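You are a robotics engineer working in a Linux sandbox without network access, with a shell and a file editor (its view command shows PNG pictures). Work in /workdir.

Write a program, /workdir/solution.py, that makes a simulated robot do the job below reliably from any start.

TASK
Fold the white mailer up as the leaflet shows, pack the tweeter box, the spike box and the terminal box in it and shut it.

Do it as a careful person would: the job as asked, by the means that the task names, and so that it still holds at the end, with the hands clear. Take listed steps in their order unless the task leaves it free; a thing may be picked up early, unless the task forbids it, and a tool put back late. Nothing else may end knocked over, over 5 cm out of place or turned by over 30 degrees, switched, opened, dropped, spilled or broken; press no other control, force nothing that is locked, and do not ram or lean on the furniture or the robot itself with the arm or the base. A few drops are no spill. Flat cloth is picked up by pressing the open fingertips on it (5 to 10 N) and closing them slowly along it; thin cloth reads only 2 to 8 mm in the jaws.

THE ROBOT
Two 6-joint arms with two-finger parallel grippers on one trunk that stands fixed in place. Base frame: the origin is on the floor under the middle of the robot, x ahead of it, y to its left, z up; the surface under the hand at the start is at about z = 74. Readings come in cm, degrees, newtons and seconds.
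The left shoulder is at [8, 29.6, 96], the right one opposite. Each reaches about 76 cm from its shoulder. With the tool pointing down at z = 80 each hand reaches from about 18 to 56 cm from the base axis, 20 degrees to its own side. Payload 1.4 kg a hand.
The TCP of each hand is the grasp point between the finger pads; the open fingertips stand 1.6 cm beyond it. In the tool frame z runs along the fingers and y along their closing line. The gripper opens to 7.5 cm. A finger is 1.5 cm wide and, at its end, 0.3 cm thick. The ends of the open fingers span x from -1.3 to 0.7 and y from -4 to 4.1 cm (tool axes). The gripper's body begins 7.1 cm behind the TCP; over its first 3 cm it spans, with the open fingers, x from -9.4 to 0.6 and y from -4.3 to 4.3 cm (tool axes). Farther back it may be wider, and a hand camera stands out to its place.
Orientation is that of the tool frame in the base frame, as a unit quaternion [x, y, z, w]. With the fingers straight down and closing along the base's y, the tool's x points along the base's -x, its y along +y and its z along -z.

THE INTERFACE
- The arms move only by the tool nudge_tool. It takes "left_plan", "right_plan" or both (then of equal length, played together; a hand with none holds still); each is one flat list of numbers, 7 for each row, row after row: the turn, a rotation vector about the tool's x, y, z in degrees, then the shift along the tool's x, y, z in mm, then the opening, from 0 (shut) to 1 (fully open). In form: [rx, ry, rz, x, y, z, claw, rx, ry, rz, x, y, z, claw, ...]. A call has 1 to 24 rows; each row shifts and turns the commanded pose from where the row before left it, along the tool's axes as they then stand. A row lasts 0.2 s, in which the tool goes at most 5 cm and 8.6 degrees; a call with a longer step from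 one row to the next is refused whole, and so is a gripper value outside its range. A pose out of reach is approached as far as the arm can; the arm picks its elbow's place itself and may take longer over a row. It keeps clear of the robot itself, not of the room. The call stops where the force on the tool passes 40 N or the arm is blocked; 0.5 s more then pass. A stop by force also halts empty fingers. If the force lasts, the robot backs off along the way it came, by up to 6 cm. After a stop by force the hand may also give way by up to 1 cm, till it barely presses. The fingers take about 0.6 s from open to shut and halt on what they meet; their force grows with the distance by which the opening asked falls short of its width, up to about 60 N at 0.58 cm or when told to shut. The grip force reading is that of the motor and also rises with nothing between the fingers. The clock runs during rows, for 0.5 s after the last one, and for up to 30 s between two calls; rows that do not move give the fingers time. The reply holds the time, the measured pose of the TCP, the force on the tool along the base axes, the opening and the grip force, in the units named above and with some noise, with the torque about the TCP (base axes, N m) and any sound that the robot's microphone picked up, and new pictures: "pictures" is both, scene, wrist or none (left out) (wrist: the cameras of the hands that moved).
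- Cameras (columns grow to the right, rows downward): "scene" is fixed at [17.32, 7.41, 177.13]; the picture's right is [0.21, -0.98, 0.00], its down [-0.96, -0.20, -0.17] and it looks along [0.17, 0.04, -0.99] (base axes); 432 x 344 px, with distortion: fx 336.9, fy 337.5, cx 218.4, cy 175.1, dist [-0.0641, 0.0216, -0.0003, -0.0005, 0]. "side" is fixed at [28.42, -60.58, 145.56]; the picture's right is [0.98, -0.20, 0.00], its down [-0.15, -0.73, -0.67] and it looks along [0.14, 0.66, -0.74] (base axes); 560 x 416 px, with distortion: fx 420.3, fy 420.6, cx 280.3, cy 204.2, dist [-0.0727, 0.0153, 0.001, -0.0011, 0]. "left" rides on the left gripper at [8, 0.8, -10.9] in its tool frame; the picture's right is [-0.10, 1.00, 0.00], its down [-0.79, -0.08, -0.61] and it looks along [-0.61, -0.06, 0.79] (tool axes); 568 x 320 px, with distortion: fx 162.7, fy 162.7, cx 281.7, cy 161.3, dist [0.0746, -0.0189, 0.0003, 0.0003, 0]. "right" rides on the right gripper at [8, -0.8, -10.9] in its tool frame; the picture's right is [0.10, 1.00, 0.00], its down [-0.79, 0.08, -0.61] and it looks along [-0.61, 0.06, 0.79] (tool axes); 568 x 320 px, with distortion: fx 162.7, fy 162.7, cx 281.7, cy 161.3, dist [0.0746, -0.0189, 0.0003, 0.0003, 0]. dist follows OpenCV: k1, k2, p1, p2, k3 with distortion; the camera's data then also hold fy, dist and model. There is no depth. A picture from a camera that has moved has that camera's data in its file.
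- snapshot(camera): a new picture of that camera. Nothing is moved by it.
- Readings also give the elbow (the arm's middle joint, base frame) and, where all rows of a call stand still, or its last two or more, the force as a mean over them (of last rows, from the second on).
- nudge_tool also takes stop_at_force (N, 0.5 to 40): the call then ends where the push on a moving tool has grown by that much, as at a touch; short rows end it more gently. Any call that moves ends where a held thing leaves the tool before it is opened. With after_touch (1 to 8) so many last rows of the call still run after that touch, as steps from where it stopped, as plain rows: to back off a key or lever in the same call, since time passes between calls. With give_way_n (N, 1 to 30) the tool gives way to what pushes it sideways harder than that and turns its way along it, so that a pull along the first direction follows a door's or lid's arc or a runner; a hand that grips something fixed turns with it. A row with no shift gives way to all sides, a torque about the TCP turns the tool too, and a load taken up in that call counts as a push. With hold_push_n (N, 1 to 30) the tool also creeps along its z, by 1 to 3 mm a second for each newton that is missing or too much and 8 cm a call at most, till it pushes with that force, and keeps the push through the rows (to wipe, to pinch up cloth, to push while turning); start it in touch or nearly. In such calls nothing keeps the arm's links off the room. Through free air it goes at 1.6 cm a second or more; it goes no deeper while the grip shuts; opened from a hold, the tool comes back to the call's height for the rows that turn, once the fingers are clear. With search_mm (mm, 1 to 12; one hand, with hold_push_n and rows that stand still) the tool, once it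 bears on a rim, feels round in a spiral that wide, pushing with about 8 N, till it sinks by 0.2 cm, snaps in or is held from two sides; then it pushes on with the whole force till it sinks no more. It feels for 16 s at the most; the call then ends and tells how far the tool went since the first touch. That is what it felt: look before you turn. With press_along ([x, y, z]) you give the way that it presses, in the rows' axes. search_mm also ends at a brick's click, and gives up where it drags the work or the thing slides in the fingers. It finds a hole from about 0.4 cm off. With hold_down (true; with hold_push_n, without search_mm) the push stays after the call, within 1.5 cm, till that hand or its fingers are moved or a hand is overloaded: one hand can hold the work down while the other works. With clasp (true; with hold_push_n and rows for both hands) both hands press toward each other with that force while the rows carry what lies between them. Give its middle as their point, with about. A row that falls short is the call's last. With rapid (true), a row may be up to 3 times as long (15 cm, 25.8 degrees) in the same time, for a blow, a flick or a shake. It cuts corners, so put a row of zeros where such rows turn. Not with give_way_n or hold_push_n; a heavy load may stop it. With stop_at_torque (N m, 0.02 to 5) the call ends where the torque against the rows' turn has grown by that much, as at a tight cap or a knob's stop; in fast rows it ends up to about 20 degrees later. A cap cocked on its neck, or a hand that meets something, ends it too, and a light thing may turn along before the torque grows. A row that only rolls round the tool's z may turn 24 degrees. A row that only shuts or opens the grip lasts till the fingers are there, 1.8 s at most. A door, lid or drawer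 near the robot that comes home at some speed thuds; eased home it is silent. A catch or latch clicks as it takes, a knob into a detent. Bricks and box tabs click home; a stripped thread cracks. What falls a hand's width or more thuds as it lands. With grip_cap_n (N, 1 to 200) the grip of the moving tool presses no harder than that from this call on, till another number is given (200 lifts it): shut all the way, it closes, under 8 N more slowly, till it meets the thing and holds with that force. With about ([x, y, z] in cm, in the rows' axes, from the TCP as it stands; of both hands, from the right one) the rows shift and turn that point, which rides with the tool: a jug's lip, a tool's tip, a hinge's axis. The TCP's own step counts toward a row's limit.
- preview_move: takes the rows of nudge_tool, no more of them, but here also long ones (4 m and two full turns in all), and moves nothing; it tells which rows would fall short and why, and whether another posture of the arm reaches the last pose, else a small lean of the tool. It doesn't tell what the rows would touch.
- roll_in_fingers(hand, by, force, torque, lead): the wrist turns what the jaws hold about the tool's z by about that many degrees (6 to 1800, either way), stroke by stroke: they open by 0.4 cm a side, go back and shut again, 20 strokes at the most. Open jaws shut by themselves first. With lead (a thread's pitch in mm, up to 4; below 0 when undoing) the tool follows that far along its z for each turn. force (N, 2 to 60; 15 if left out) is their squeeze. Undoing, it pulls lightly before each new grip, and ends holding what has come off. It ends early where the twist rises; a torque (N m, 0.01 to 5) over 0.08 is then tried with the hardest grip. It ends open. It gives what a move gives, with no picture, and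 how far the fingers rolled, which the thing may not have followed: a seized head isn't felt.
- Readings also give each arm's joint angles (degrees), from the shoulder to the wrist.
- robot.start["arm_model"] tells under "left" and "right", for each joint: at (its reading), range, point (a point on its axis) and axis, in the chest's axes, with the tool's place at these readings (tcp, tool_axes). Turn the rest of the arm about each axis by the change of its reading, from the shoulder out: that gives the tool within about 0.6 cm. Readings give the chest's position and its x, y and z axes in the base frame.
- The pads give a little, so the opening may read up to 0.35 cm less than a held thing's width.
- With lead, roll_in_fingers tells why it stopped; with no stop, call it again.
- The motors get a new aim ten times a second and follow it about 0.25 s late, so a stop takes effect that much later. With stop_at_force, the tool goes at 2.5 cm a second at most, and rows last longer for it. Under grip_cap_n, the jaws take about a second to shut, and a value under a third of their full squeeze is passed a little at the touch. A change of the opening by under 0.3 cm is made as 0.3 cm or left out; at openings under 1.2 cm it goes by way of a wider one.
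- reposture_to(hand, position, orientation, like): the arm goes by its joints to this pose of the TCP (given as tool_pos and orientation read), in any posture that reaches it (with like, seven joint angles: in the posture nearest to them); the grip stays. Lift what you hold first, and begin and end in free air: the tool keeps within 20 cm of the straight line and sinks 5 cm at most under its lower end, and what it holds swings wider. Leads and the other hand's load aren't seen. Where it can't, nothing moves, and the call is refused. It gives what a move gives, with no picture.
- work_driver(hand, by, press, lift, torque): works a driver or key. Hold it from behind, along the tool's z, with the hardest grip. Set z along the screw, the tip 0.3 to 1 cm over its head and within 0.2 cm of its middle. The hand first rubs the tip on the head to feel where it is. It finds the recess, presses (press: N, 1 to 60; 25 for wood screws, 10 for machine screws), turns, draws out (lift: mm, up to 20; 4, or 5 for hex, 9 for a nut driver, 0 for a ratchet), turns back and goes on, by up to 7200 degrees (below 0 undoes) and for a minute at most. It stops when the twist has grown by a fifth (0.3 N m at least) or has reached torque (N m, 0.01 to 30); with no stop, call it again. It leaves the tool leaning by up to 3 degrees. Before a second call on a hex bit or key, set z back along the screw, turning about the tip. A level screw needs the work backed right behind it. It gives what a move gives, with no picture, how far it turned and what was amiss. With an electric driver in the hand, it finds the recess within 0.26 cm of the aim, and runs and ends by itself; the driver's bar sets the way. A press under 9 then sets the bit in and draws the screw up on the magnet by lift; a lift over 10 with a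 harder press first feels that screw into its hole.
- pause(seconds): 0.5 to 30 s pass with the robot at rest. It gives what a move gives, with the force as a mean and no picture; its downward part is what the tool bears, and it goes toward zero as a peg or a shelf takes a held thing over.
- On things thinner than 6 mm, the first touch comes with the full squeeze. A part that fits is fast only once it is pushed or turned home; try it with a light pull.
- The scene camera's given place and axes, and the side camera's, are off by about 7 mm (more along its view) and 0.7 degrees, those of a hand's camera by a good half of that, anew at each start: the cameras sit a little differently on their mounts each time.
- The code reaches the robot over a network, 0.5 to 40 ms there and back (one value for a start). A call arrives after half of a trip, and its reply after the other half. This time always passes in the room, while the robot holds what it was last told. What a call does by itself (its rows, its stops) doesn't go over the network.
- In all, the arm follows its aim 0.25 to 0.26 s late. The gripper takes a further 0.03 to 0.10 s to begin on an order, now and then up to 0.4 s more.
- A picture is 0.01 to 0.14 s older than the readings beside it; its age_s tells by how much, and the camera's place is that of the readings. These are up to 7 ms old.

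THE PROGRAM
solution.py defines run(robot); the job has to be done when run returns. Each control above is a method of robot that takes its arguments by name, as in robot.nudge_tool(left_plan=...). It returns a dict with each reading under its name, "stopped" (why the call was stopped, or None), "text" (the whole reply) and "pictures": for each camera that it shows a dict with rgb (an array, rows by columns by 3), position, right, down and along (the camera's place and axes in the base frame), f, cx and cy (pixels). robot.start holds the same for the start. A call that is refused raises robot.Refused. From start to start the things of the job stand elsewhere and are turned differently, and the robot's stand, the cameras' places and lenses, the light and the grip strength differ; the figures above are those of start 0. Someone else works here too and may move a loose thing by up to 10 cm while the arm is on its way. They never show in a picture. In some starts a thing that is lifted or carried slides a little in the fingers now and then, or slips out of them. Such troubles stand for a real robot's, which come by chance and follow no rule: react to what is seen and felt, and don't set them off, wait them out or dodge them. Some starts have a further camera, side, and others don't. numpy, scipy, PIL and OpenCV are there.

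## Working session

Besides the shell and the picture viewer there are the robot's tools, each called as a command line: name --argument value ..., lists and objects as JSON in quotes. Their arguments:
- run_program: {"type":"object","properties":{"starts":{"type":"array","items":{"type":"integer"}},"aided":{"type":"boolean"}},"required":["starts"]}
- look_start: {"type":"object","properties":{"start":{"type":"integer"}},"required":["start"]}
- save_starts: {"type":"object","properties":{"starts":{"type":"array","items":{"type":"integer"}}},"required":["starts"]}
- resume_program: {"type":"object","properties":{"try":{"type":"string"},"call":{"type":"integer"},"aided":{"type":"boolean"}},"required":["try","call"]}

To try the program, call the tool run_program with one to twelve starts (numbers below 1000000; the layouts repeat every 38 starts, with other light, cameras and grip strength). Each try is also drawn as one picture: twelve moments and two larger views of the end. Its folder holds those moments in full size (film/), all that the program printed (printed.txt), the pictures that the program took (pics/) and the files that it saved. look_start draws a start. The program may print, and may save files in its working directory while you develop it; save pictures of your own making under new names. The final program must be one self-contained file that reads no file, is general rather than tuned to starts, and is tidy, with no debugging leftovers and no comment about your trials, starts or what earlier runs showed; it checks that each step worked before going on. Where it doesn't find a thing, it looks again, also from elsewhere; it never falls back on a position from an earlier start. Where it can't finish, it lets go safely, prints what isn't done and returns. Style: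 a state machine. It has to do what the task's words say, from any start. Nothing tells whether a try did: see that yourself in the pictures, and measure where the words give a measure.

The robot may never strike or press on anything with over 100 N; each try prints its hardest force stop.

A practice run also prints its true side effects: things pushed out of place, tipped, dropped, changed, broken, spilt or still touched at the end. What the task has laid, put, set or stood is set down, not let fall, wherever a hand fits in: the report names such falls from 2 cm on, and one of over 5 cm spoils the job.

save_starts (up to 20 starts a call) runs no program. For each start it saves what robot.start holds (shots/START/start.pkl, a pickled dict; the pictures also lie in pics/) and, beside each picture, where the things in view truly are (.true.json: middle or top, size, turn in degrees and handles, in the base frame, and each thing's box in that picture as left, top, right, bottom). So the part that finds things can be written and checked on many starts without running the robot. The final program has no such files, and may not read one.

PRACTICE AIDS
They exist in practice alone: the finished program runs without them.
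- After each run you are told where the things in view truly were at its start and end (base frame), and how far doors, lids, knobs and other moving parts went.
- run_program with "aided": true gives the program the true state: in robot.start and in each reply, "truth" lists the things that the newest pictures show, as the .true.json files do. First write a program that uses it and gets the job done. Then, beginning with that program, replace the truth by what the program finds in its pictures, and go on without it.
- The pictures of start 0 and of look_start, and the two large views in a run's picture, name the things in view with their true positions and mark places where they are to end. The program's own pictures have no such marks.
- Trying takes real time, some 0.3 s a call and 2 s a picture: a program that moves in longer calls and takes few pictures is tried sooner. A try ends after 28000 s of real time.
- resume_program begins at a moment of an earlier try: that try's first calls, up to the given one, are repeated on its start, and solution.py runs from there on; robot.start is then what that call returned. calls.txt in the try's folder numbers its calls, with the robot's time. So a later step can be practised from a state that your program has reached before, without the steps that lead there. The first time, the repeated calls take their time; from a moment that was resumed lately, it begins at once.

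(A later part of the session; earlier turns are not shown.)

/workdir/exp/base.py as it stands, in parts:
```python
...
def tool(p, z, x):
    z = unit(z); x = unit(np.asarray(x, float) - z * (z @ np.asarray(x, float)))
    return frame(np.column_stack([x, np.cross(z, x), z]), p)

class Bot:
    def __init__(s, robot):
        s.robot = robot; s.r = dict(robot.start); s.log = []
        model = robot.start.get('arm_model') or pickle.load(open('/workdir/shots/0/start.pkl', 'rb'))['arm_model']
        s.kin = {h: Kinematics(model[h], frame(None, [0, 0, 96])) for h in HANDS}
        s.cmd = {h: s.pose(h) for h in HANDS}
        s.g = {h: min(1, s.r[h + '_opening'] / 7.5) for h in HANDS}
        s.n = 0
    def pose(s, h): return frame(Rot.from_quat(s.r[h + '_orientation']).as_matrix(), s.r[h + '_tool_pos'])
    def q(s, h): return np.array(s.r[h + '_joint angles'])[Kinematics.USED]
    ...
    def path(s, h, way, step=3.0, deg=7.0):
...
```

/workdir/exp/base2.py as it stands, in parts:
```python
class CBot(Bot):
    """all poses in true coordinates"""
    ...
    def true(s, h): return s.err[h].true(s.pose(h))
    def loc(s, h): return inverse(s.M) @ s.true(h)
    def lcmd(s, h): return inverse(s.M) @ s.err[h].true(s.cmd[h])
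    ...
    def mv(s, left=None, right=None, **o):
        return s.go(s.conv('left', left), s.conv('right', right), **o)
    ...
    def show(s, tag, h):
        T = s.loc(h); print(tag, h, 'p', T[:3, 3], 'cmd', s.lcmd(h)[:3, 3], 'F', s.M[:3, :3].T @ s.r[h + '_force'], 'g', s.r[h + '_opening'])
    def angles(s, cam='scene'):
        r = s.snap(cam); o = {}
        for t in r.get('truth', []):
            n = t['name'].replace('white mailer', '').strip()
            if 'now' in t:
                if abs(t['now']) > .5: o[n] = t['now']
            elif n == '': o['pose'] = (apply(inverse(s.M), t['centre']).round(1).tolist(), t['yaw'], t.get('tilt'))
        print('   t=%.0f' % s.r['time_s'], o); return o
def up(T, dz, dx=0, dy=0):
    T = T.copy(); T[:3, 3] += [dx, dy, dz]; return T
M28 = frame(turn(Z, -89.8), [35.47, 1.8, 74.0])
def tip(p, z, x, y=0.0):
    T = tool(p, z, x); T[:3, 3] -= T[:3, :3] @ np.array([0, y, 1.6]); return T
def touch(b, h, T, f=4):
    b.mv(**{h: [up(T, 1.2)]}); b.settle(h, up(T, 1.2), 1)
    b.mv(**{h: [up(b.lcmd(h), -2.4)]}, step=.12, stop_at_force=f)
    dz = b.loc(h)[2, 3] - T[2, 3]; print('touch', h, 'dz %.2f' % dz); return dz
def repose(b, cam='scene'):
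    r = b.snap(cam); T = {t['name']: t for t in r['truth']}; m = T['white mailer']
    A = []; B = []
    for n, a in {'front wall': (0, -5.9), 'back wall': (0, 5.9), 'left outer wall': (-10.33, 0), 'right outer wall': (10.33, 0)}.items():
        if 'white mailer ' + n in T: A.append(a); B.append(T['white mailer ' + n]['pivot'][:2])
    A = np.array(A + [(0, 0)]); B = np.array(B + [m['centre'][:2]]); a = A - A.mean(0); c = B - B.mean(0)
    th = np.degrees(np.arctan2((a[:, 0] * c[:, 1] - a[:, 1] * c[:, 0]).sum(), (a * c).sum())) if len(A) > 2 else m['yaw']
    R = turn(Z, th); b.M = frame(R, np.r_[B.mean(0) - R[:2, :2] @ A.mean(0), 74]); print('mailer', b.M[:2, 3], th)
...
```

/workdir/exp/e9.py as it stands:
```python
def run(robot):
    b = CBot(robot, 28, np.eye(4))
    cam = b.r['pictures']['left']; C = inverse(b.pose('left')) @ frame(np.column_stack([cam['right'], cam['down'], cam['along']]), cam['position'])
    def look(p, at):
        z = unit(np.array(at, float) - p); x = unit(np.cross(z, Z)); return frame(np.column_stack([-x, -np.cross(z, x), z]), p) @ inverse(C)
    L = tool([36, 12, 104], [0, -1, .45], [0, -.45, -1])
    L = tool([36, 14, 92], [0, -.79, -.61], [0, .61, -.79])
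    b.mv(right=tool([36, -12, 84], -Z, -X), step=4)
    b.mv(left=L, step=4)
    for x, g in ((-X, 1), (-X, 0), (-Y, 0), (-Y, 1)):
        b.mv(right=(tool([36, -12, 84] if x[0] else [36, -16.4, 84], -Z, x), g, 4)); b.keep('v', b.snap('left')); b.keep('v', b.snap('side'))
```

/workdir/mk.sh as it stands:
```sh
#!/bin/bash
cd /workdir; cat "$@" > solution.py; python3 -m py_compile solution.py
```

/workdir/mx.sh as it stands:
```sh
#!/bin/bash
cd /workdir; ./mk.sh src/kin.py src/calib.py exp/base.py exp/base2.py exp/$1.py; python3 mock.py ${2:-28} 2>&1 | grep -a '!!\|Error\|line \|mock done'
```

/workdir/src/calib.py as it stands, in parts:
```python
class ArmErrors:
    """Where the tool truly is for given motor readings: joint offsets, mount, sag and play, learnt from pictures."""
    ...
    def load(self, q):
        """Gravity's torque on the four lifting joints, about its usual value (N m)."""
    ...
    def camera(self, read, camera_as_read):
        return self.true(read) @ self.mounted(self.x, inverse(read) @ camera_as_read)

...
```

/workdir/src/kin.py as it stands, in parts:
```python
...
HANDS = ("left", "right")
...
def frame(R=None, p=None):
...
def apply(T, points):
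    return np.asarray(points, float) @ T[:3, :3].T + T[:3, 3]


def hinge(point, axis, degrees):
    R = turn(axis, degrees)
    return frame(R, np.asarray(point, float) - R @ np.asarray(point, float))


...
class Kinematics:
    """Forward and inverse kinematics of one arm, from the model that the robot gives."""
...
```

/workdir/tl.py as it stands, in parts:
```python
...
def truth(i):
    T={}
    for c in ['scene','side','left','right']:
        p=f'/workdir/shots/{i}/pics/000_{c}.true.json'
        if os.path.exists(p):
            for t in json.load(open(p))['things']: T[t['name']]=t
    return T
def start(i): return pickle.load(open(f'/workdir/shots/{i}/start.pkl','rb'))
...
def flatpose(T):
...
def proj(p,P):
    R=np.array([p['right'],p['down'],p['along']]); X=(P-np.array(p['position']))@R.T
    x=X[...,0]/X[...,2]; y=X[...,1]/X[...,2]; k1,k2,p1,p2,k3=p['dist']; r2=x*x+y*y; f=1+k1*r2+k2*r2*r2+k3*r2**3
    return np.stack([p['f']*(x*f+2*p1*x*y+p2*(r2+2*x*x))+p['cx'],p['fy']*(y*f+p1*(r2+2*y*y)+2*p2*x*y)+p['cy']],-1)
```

View /workdir/tmp/a.png

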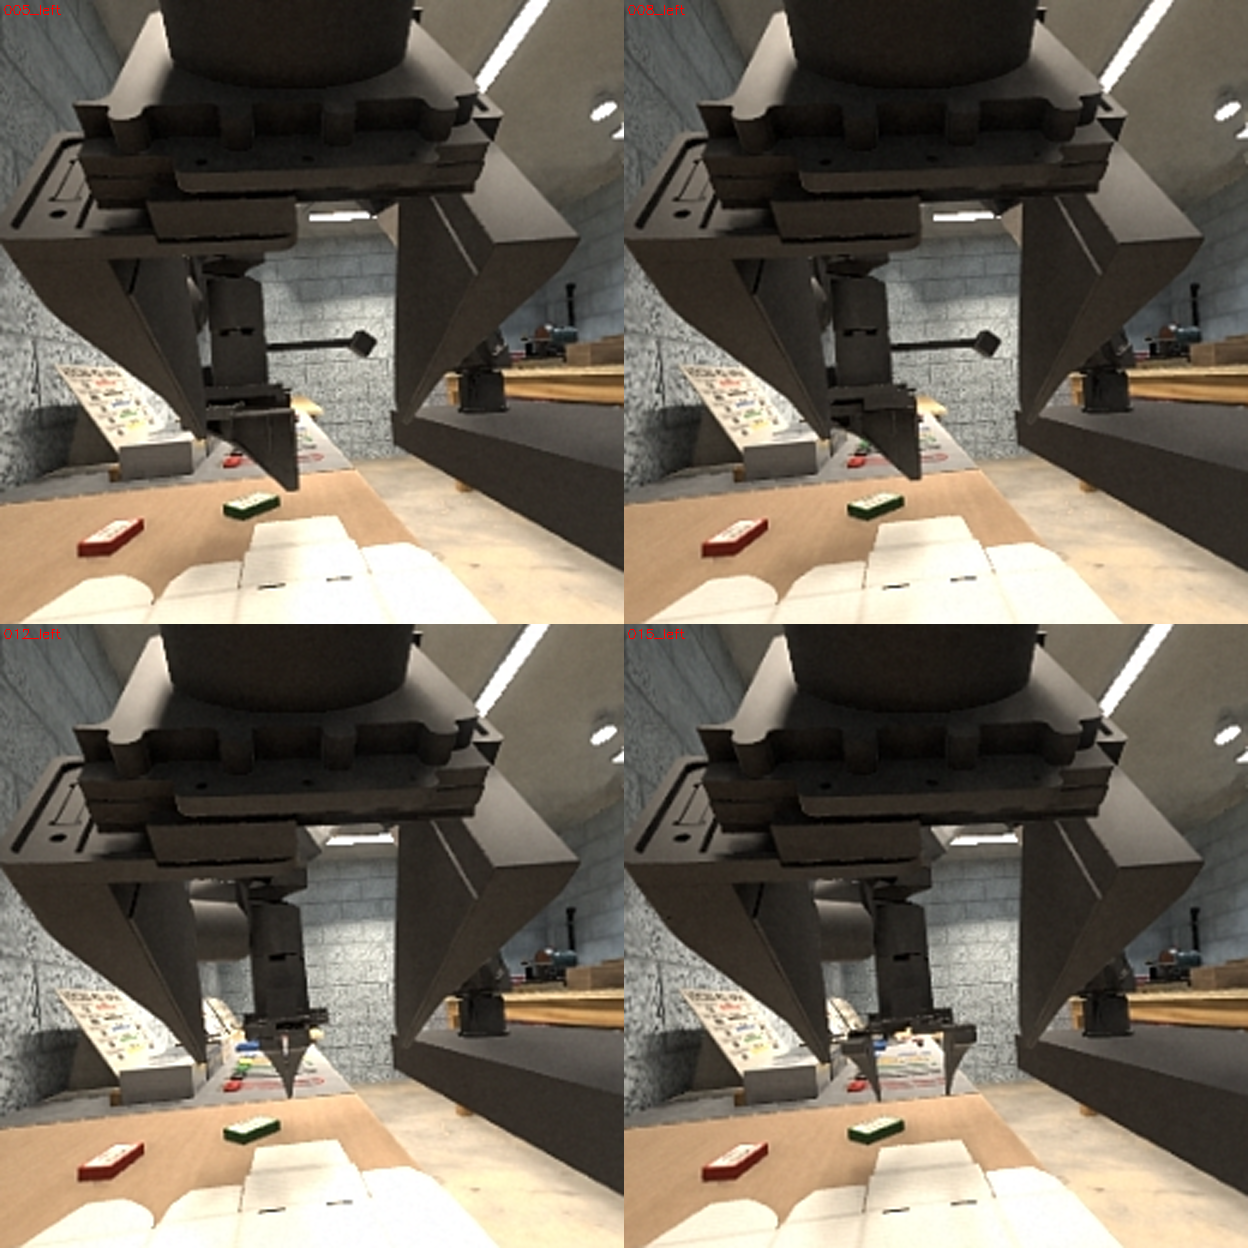

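```bash
cd /workdir; ./mk.sh src/kin.py src/calib.py exp/base.py exp/base2.py exp/e9.py; cat > tmp/grip.py <<'E'
import sys; sys.path.insert(0,'/workdir')
from solution import *
import tl
log=pickle.load(open('/workdir/runs/019_start28/log.pkl','rb'))
st=tl.start(28); kin={h:Kinematics(st['arm_model'][h],frame(None,[0,0,96])) for h in HANDS}
err={h:ArmErrors(kin[h]) for h in HANDS}
for h,x in pickle.load(open('/workdir/tmp/x28.pkl','rb')).items(): err[h].x=x
ims=[]
for k,plane in ((2,'x'),(4,'y'),(6,'y')):
    tag,r,pics,cmd=log[k]; p=dict(pics['left'])
    pose=lambda h: frame(Rot.from_quat(r[h+'_orientation']).as_matrix(),r[h+'_tool_pos'])
    C=err['left'].camera(pose('left'),frame(np.column_stack([p['right'],p['down'],p['along']]),p['position'])); T=err['right'].true(pose('right'))
    # rectify onto tool plane
    S=22; u,v=np.meshgrid(np.arange(-14,10,1/S) if plane=='x' else np.arange(-9,9,1/S),np.arange(-28,3,1/S))
    P=np.stack([u,0*u,v],-1) if plane=='x' else np.stack([0*u-(0 if k!=4 else 0),u,v],-1)
    p.update(position=C[:3,3],right=C[:3,0],down=C[:3,1],along=C[:3,2])
    q=tl.proj(p,apply(T,P.reshape(-1,3))).reshape(u.shape+(2,)).astype(np.float32)
    im=cv2.remap(np.ascontiguousarray(p['rgb'][...,::-1]),q[...,0],q[...,1],cv2.INTER_CUBIC); im=(255*(im/255.)**.6).astype(np.uint8)
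    for a in range(-14,11,2):
        x=int((a-u[0,0])*S); cv2.line(im,(x,0),(x,im.shape[0]),(0,0,255) if a==0 else (0,255,255),1) if a%4==0 else None; cv2.putText(im,str(a),(x,12),0,.4,(0,0,255))
    for a in range(-28,3,4):
        y=int((a+28)*S); cv2.line(im,(0,y),(im.shape[1],y),(0,0,255) if a==0 else (0,255,255),1); cv2.putText(im,str(a),(0,y),0,.4,(0,0,255))
    ims.append(im)
cv2.imwrite('/workdir/tmp/a.png',np.hstack(ims))
E
python3 tmp/grip.py
```

```text
(no output)
```

View /workdir/tmp/a.png

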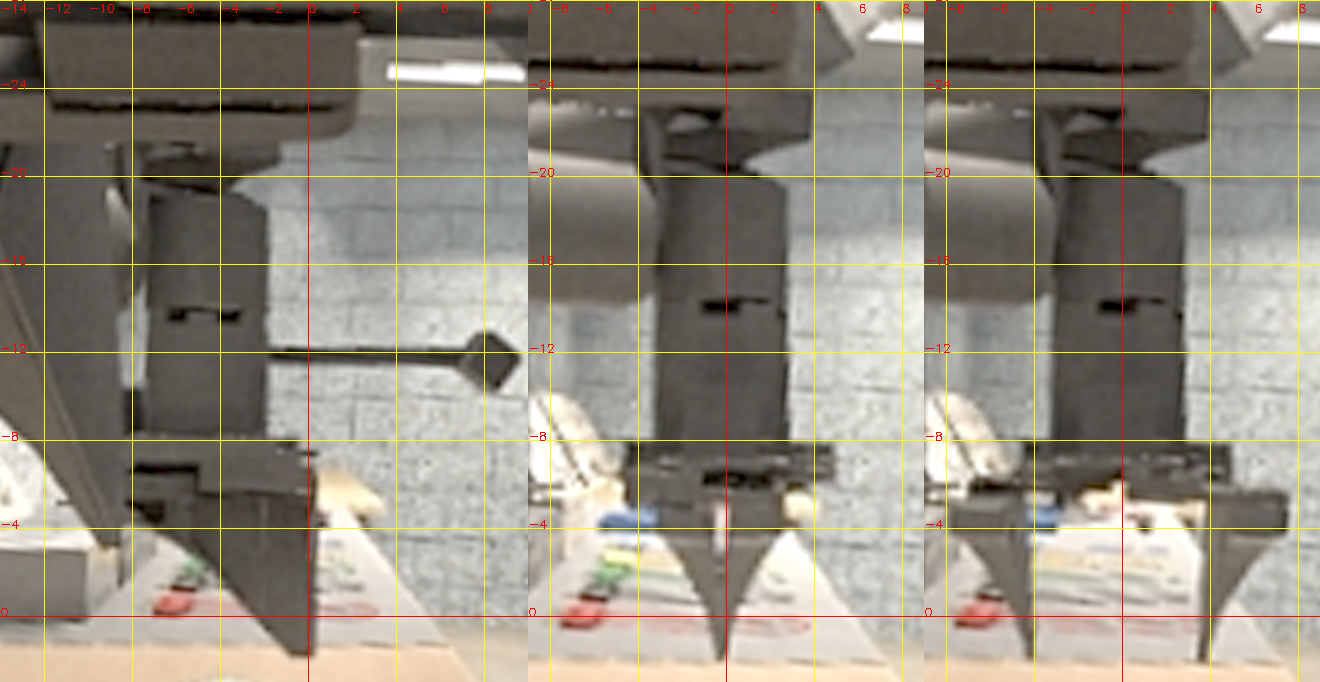

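```bash
cd /workdir; cat > exp/e10.py <<'E'
def run(robot):
    b = CBot(robot, 28, M28)
    b.mv(left=tool([-22, -5, 22], -Z, -Y), step=4)
    for p, x, d in (((3, 0), X, 1.6), ((14, 0), X, 1.6), ((14, 0), X, .8)):
        T = tip([p[0], p[1], .28], -Z, x)
        b.mv(right=(up(T, 4), 1, 4), step=4)
        dz = touch(b, 'right', T)
        C = up(b.lcmd('right'), -d)
        b.mv(right=C, step=.5); b.show('press', 'right')
        Hh = hinge([p[0], p[1], 0], Z, -30)
        b.mv(right=Hh @ C, deg=4); b.show('twist', 'right'); b.angles('side'); print('   tool yaw', np.degrees(np.arctan2(*b.loc('right')[1::-1, 0])))
        b.mv(right=C, deg=4); b.angles('side')
        b.mv(right=up(C, 5)); repose(b)
E
./mx.sh e10
```

```text
mock done 22 calls 35.6
```

run_program --starts '[28]' --aided true

```text
start 28: the program ran to its end; ended at 40 s after 34 calls; force stops 0; side effects: none; picture: runs/020_start28/film.png
truly, at the start (base frame, cm): white mailer middle [35.5, 1.8, 74.1], turned -90.0 degrees; tweeter box middle [50.2, 34.7, 74.9], turned 11.0 degrees; white mailer inside top [35.9, 1.8, 74.3], turned -90.0 degrees; spike box middle [58.6, -23.6, 74.8], turned 80.0 degrees; terminal box middle [41.7, -29.9, 74.8], turned 43.0 degrees; white mailer left outer wall middle [35.4, 15.8, 74.1], turned to -0.0 degrees (shut 90.0, open 0.0); white mailer left front ear middle [26.0, 14.4, 74.1], turned to -0.0 degrees (shut 90.0, open 0.0); white mailer left wall top middle [35.4, 19.8, 74.1], turned to 0.0 degrees (shut 90.0, open 0.0); red lead middle [36.4, -63.0, 74.3]; white mailer front wall middle [25.9, 1.8, 74.1], turned to -0.0 degrees (shut 90.0, open 0.0); white mailer left back ear middle [44.8, 14.5, 74.1], turned to 0.0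 degrees (shut 90.0, open 0.0); white mailer left inner wall middle [35.4, 23.7, 74.1], turned to 0.0 degrees (shut 90.0, open 0.0); white mailer back wall middle [45.0, 1.8, 74.1], turned to -0.0 degrees (shut 90.0, open 0.0); red plug middle [48.8, -60.6, 74.7], turned -90.0 degrees; red plug middle [48.8, -65.4, 74.7], turned -90.0 degrees; white mailer right front ear middle [26.1, -10.9, 74.1], turned to -0.0 degrees (shut 90.0, open 0.0)
truly, at the end (base frame, cm): white mailer middle [35.5, 3.2, 74.2], turned -87.0 degrees; tweeter box middle [50.2, 34.7, 74.9], turned 11.0 degrees; white mailer inside top [35.9, 3.2, 74.3], turned -87.0 degrees; spike box middle [58.6, -23.6, 74.8], turned 80.0 degrees; terminal box middle [41.7, -29.9, 74.8], turned 43.0 degrees; white mailer right outer wall middle [36.1, -10.8, 74.1], turned to -0.0 degrees (shut 90.0, open 0.0); white mailer right wall top middle [36.3, -14.8, 74.2], turned to 0.3 degrees (shut 90.0, open 0.0); white mailer right inner wall middle [36.5, -18.7, 74.2], turned to -0.0 degrees (shut 90.0, open 0.0); white mailer right front ear middle [26.7, -9.9, 74.2], turned to 0.0 degrees (shut 90.0, open 0.0); white mailer right back ear middle [45.5, -9.0, 74.2], turned to 0.0 degrees (shut 90.0, open 0.0); white mailer front wall middle [26.0, 2.7, 74.2], turned to 0.0 degrees (shut 90.0, open 0.0); white mailer back wall middle [45.1, 3.6, 74.1], turned to 0.0 degrees (shut 90.0, open 0.0); white mailer right lid wing middle [54.9, -7.9, 74.2], turned to 0.0 degrees (shut 90.0, open 0.0); white mailer left inner wall middle [34.5, 25.1, 74.2], turned to -0.0 degrees (shut 90.0, open 0.0); white mailer left wall top middle [34.7, 21.1, 74.2], turned to 0.0 degrees (shut 90.0, open 0.0); white mailer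 left outer wall middle [34.9, 17.2, 74.2], turned to 0.0 degrees (shut 90.0, open 0.0)
truly, parts that move: white mailer left outer wall turns from 90 (shut) to 0 (open) degrees: -0 at the start, -0 to -0 on the way, 0 at the end; white mailer left front ear turns from 90 (shut) to 0 (open) degrees: -0 at the start, -0 to -0 on the way, 0 at the end; white mailer left wall top turns from 90 (shut) to 0 (open) degrees: 0 at the start, 0 to 0 on the way, 0 at the end; white mailer front wall turns from 90 (shut) to 0 (open) degrees: -0 at the start, -0 to -0 on the way, 0 at the end; white mailer left back ear turns from 90 (shut) to 0 (open) degrees: 0 at the start, 0 to 0 on the way, 0 at the end; white mailer left inner wall turns from 90 (shut) to 0 (open) degrees: 0 at the start, 0 to 0 on the way, -0 at the end; white mailer back wall turns from 90 (shut) to 0 (open) degrees: -0 at the start, -0 to -0 on the way, 0 at the end; white mailer right front ear turns from 90 (shut) to 0 (open) degrees: -0 at the start, -0 to -0 on the way, 0 at the end
touch right dz 0.43
press right p [ 3.21 -0.16  2.07] cmd [ 3.31 -0.2   0.71] F [0.2 0.3 7.8] g 7.5
twist right p [ 4.45 -0.91  2.13] cmd [ 3.17 -0.33  0.71] F [ 2.59 -2.11  2.2 ] g 7.5
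   t=13 {'pose': ([-0.2, 0.0, 0.1], -90.0, 0)}
   tool yaw -29.23068857455813
   t=15 {'pose': ([-0.3, 0.0, 0.1], -89.0, 0)}
mailer [35.5   2.08] -89.46117774293651
touch right dz 0.29
press right p [14.1  -0.09  2.11] cmd [14.09 -0.08  0.57] F [ 0.19 -0.9   8.5 ] g 7.5
twist right p [15.43 -0.85  2.11] cmd [14.04 -0.12  0.57] F [ 2.88 -2.13  9.4 ] g 7.49
   t=25 {'pose': ([-0.0, 0.0, 0.1], -90.0, 0)}
   tool yaw -28.59470195470529
   t=27 {'pose': ([-0.2, -0.4, 0.2], -87.0, 0)}
mailer [35.1   2.26] -87.31758942314148
touch right dz 0.29
press right p [14.17  0.01  2.13] cmd [14.16 -0.    1.37] F [ 1.25 -1.16  4.2 ] g 7.5
twist right p [14.99 -0.78  2.15] cmd [14.14 -0.08  1.37] F [0.61 0.27 2.  ] g 7.49
   t=37 {'pose': ([-0.4, 0.2, 0.1], -88.0, 0)}
   tool yaw -29.27914124176004
   t=39 {'pose': ([-0.8, 0.4, 0.2], -87.0, 0)}
mailer [35.5   3.18] -87.30779238193195
```

```bash
cd /workdir; cat tmp/cal.py; cat mk.sh; cat exp/e1.py
```

```text
import sys; sys.path[:0]=['/workdir','/workdir/src']
from tl import *; from kin import *
from scipy.ndimage import map_coordinates
from scipy.optimize import least_squares
np.set_printoptions(precision=2,suppress=True,linewidth=170)
SEG=[[(1.2,-13.15),(9.9,-13.15)],[(10.4,-12.93),(12.7,-12.8)],[(12.8,-12.8),(15.3,-11.4)],[(15.35,-11.3),(15.35,-6.7)],[(15.7,-6.02),(17.4,-6.02)],[(18.4,-5.6),(25.2,-5.3)],[(25.3,-5.2),(25.3,-4.5)],[(25.5,-4.1),(25.5,-2.2)],[(25.3,-1.7),(25.3,1.7)],[(25.5,2.2),(25.5,4.1)],[(25.2,5.3),(18.4,5.6)],[(17.4,6.02),(15.7,6.02)],[(15.35,6.7),(15.35,11.3)],[(15.3,11.4),(12.8,12.8)],[(12.2,14.6),(13.55,15.8)],[(13.55,15.8),(15.45,18.3)],[(15.5,18.5),(15.5,21.6)],[(15.4,21.75),(9.5,23.85)],[(8.7,25.2),(8.7,29)],[(6.4,31.3),(0,31.3)]]
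def samples(SEG,d=.5):
    P=[];N=[];I=[]
    for k,(a,b) in enumerate(SEG):
        a=np.array(a);b=np.array(b);L=np.linalg.norm(b-a);n=max(1,int(L/d));t=(b-a)/L
        for j in range(n):
            p=a+(b-a)*(j+.5)/n
            for s in(1,-1): P.append([s*p[0],p[1],0]);N.append([s*t[1],-t[0],0]);I.append(k+(j+.5)/n)
    return np.array(P),np.array(N),np.array(I)
P0,N0,I0=samples(SEG)
def camT(p): return frame(Rot.from_matrix(np.array([p['right'],p['down'],p['along']]).T).as_matrix(),p['position'])
def pj(p,C,P):
    X=apply(inverse(C),P); z=np.maximum(X[:,2],1)
    x=X[:,0]/z; y=X[:,1]/z; k1,k2,p1,p2,k3=p['dist']; r2=np.minimum(x*x+y*y,4.2); f=1+k1*r2+k2*r2*r2
    return np.stack([p['f']*(x*f+2*p1*x*y+p2*(r2+2*x*x))+p['cx'],p['fy']*(y*f+p1*(r2+2*y*y)+2*p2*x*y)+p['cy']],-1)
def fit(p,M,C):
    im=p['rgb'].astype(np.float32); H,W=im.shape[:2]
    P=apply(M,P0);N=N0@M[:3,:3].T
    for L in (22,14,8,4,3):
        u=pj(p,C,P); t=pj(p,C,P+.1*np.cross(Z,N))-u; o=pj(p,C,P+.1*N)-u
        n=np.c_[t[:,1],-t[:,0]]; n/=np.linalg.norm(n,axis=1)[:,None]+1e-9; n*=np.sign((n*o).sum(1))[:,None]
        s=np.arange(-L-3,L+3.1,.5); q=u[:,None]+n[:,None]*s[None,:,None]
        pr=np.stack([map_coordinates(im[...,c],[q[...,1],q[...,0]],order=1,cval=np.nan) for c in range(3)],-1)
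        ch=(pr[...,0]-pr[...,2])/(pr[...,0]+pr[...,2]+1)
        B=pr[...,2]; g=(B[:,4:-8]-B[:,8:-4]); ok=(ch[:,12:]-ch[:,:-12]>.06)&(B[:,:-12]>B[:,12:]*1.15)&(pr[:,12:,0]>.45*pr[:,:-12,0])
        g=np.nan_to_num(g*ok); k=g.argmax(1); r=np.arange(len(k)); good=g[r,k]>10
        off=np.zeros(len(k))
        for i in np.where(good)[0]:
            w=np.clip(g[i,max(0,k[i]-3):k[i]+4]-.5*g[i,k[i]],0,None); off[i]=(w*s[6:-6][max(0,k[i]-3):k[i]+4]).sum()/w.sum()
        tg=(u+n*off[:,None])[good]; nn=n[good]
        f=lambda x:((pj(p,twist(x,C[:3,3])@C,P[good])-tg)*nn).sum(1)
        res=least_squares(f,np.zeros(6),loss='cauchy',f_scale=L/8,x_scale=[.03]*3+[1]*3); C=twist(res.x,C[:3,3])@C
    sc=(o*n).sum(1)[good]*10
    J=res.jac; cov=np.linalg.inv(J.T@J+1e-6*np.eye(6))*.3**2
    return C,res.fun,good,sc,np.sqrt(np.diag(cov))
if __name__=='__main__':
  log=pickle.load(open(sys.argv[1]+'/log.pkl','rb')); st=int(sys.argv[1].split('start')[1])
  x,y,a=flatpose(truth(st)); M=frame(turn(Z,np.degrees(a)),[x,y,74.28])
  E=[];out=[]
  for tag,r,pics,cmd in log:
    if tag not in pics: continue
    p=pics[tag]; C0=camT(p); C,res,good,sc,sd=fit(p,M,C0)
    m=np.abs(res)<1.5
    if tag in HANDS:
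        T=frame(Rot.from_quat(r[tag+'_orientation']).as_matrix(),r[tag+'_tool_pos']); Tt=C@inverse(C0)@T
        q=np.array(r[tag+'_joint angles'])[Kinematics.USED]
        print(tag,good.sum(),'%.2f'%np.median(np.abs(res)),q.round(),'dp',Tt[:3,3]-T[:3,3],'rot base',np.degrees(rotvec(Tt[:3,:3]@T[:3,:3].T)),'sd %.2f'%sd[3:].max())
        E+=list(zip(I0[good][m],(-res/sc)[m])); out.append((tag,q,T,C0,C,sd,r))
    else: print(tag,good.sum(),np.median(np.abs(res)),C[:3,3]-C0[:3,3],np.degrees(rotvec(C[:3,:3]@C0[:3,:3].T)))
  E=np.array(E)
  for k in range(len(SEG)):
    e=E[(E[:,0]>k)&(E[:,0]<k+1)]; print(SEG[k],len(e),np.array([np.median(e[e[:,0]<=k+.5,1]),np.median(e[e[:,0]>=k+.5,1])]))
  pickle.dump(out,open(f'/workdir/tmp/cal{st}.pkl','wb'))
#!/bin/bash
cd /workdir; cat "$@" > solution.py; python3 -m py_compile solution.py
def run(robot):
    b = Bot(robot)
    rng = np.random.default_rng(1)
    park = {'left': tool([25, 48, 98], -Z, -X), 'right': tool([25, -48, 98], -Z, -X)}
    b.go(left=park['left'], right=park['right'], step=4)
    b.keep('scene', b.snap('scene')); b.keep('side', b.snap('side'))
    for h, sg in (('left', 1), ('right', -1)):
        n = 0
        while n < 14:
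            p = np.array([rng.uniform(26, 48), sg * rng.uniform(-12, 24), rng.uniform(80, 92)])
            R = turn(Z, rng.uniform(-110, 110)) @ turn(Y, rng.uniform(-30, 40)) @ turn(X, rng.uniform(-25, 25))
            T = frame(R, [0, 0, 0]) @ tool([0, 0, 0], -Z, -X); T[:3, 3] = p
            cam = apply(T, [8, 0, -10.9]); al = T[:3, :3] @ np.array([-.61, 0, .79])
            hit = cam + al * (74 - cam[2]) / min(al[2], -.1)
            if np.linalg.norm(hit[:2] - [42, 2]) > 18 or cam[0] < 20: continue
            if min(b.kin[h].solve(t)[1] for t, g in b.path(h, [T])) < 3: continue
            if min(apply(t, [[-9.4, 4, -7], [-9.4, -4, -7], [0, 4, 2], [0, -4, 2], [9, 0, -10]])[:, 2].min() for t, g in b.path(h, [T])) < 77: continue
            r = b.go(**{h: [(T, n % 2), (T, n % 2, 2)]}, pics='wrist'); b.keep(h, r); n += 1
            print(h, b.q(h), gap(T, b.pose(h)))
        T = tool([36, sg * 15, 92], -Z, -X)
        b.go(**{h: [T, park[h]]})
    b.go(left=(tool([40, 10, 85], -Z, -X), 0), right=(tool([40, -8, 88], [0, .5, -1], -Y), 1))
    b.keep('g1', b.snap('right')); b.keep('g1', b.snap('side'))
    b.go(left=(tool([40, 10, 85], -Z, Y), 0))
    b.keep('g2', b.snap('right'))
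```

```bash
cd /workdir; python3 - <<'E'
import tl,numpy as np
names=set()
for i in range(38):
    T=tl.truth(i); p=tl.flatpose(T); s=tl.start(i)
    names|=set(T)
    f=lambda n: '%s(%3.0f,%3.0f,%4.0f)'%(n[:2],*T[n]['centre'][:2],T[n]['yaw']) if n in T else n[:2]+'(?)'
    print(i,'M(%2.0f,%3.0f,%4.0f)'%(p[0],p[1],np.degrees(p[2])),f('tweeter box'),f('spike box'),f('terminal box'),'cam',np.round(s['pictures']['scene']['position']).astype(int))
print([n for n in names if 'mailer' not in n])
E
```

```text
0 M(27, 13, -57) tw( 38, 43,-129) sp( 22,-27, 129) te( 49, -9,-101) cam [ 17   7 177]
1 M(36, -2, -86) tw( 47, 43,   3) sp( 58,-23,-118) te( 33,-36,  98) cam [  9 -22 216]
2 M(30, -2, -64) tw( 20, 25,  29) sp( 49,-33,  45) te( 29,-31,-102) cam [ 14 -13 179]
3 M(39, 15,-106) tw( 28, 42, 126) sp( 37,-21, 128) te( 55,-14, 136) cam [ 28 -24 177]
4 M(30, 17, -65) tw( 23, 47,  83) sp( 35,-18,  -5) te( 23,-18, 125) cam [  4   1 178]
5 M(39,  8,-120) tw( 53, 38, 130) sp( 28,-18, -36) te( 48,-29, -24) cam [ 24 -17 173]
6 M(48,  3,-144) tw( 55, 42, -30) sp( 27,-28,  19) te( 49,-36, -52) cam [ 14 -33 207]
7 M(31,  6,-103) tw( 30, 35,-170) sp( 30,-35,  53) te( 44,-20, 127) cam [ 21 -13 181]
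8 M(31, 13,-109) tw( 47, 32,  55) sp( 30,-28,   5) te( 40,-11, -29) cam [ 19 -23 168]
9 M(36,  3, -39) tw( 31, 29,  -1) sp( 21,-17,-139) te( 36,-22,-149) cam [ 11 -10 172]
10 M(31, 12, -53) tw( 31, 41,-165) sp( 46,-29,-173) te( 30,-16, 153) cam [ 11  -7 178]
11 M(28, 11, -55) tw( 40, 40, 118) sp( 31,-30, 115) te( 53,-21,-131) cam [ 15 -14 175]
12 M(44, -9, -97) tw( 40, 30,-109) sp( 54,-44,  16) te( 41,-47,-104) cam [ 34  -3 187]
13 M(37,-13, -25) tw( 26, 20,   8) sp( 39,-39, 129) te( 53,-38,-115) cam [-13 -19 211]
14 M(42,  2, -70) tw( 34, 32, -23) sp( 46,-31,  64) te( 65,-27, 140) cam [ 29 -27 178]
15 M(33, 17,-148) tw( 22, 40, 135) sp( 30,-25,  -4) te( 23,-13, -76) cam [ 21   1 182]
16 M(39,-10,  19) tw( 28, 28, -34) sp( 24,-36,  51) te( 36,-34,  71) cam [  5 -12 179]
17 M(33,  2, -78) tw( 45, 38,  63) sp( 46,-16, -76) te( 49,-29,-127) cam [ 46 -17 219]
18 M(26,-10, -88) tw( 38, 36, 179) sp( 47,-28,  13) te( 41,-36,  15) cam [  7 -38 181]
19 M(38,-13, -70) tw( 30, 23, 128) sp( 37,-37, -83) te( 39,-48, -96) cam [ 24  25 176]
20 M(43,  3, -96) tw( 39, 44,-133) sp( 55,-19, -92) te( 65,-34, 180) cam [ 20 -22 184]
21 M(27, 14,-122) tw( 34, 54,-172) sp( 24,-19, -10) te( 52,-22,-167) cam [ -2  -8 213]
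22 M(33, -0, -83) tw( 29, 45,-101) sp( 30,-32,  34) te( 48,-27, 146) cam [  2 -24 215]
23 M(51, 17,  42) tw( 42, 53,  56) sp( 51,-19,  72) te( 63, -6, -98) cam [  6  -8 223]
24 M(29, 11, -94) tw( 24, 39, -47) sp( 40,-29,-136) te( 53,-22,  88) cam [  4 -33 211]
25 M(29, -4,-102) tw( 32, 35, 160) sp( 30,-37, 110) te( 57,-39, 147) cam [ 70 -10 180]
26 M(27, 10, -94) tw( 25, 43,  -5) sp( 33,-31, -93) te( 36,-17,  94) cam [ 16 -13 185]
27 M(30,  6, -99) tw( 42, 37, -43) sp( 31,-33,-104) te( 40,-21,   5) cam [ 72   5 171]
28 M(35,  2, -90) tw( 50, 35,  11) sp( 59,-24,  80) te( 42,-30,  43) cam [ 17 -31 178]
29 M(36, 11, -60) tw( 51, 41,-130) sp( 42,-21,-147) te( 29,-29,-124) cam [ 14 -19 179]
30 M(41, -1, -81) tw( 61, 22, -71) sp( 72,-34,-118) te( 61,-31,-124) cam [ 62 -25 178]
31 M(28,  4,-106) tw( 29, 37, -47) sp( 45,-23,-129) te( 60,-20,-107) cam [ 10 -32 206]
32 M(39,  1,-132) tw( 50, 32, -29) sp( 38,-29,-127) te( 24,-42, 110) cam [  5  16 185]
33 M(40,  7,-111) tw( 28, 41, -69) sp( 36,-23, -70) te( 45,-22,-100) cam [ 22 -15 179]
34 M(45, -4,-113) tw( 42, 24,  70) sp( 57,-36, -53) te( 46,-34,  25) cam [ 39 -31 178]
35 M(30,  2, -98) tw( 36, 40,  35) sp( 21,-27, 122) te( 33,-39, -33) cam [  4 -20 215]
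36 M(33,  1,-125) tw( 40, 32, -81) sp( 24,-31, -56) te( 59,-39, -37) cam [ 44 -20 219]
37 M(35,  8, -59) tw( 50, 45,-126) sp( 43,-30, -66) te( 58,-12,-157) cam [ 11   4 212]
['terminal box', 'tweeter box', 'spike box', 'test amplifier', 'red lead', 'red plug']
```

```bash
cd /workdir; cat > tmp/rect.py <<'E'
import sys; sys.path.insert(0,'/workdir')
import tl,numpy as np,cv2
S=2.6; ims=[]
for i in map(int,sys.argv[1:]):
    p=tl.start(i)['pictures']['scene']
    v,u=np.meshgrid(np.arange(92,0,-1/S),np.arange(65,-65,-1/S),indexing='ij')
    q=tl.proj(p,np.stack([v,u,0*u+74],-1)).astype(np.float32)
    im=cv2.remap(np.ascontiguousarray(p['rgb'][...,::-1]),q[...,0],q[...,1],cv2.INTER_LINEAR)
    for x in (20,40,60,80):
        cv2.line(im,(0,int((92-x)*S)),(im.shape[1],int((92-x)*S)),(0,255,255),1); cv2.putText(im,str(x),(0,int((92-x)*S)),0,.35,(0,0,255))
    for y in (-30,0,30): cv2.line(im,(int((65-y)*S),0),(int((65-y)*S),im.shape[0]),(255,255,0),1)
    cv2.putText(im,str(i),(20,16),0,.6,(0,0,255),2); ims.append(im)
while len(ims)%4: ims.append(ims[0]*0)
cv2.imwrite('/workdir/tmp/a.png',np.vstack([np.hstack(ims[k:k+4]) for k in range(0,len(ims),4)]))
E
python3 tmp/rect.py 0 18 21 26 11 23 6 30 12 16 13 15 24 25 31 34
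```

```text
(no output)
```

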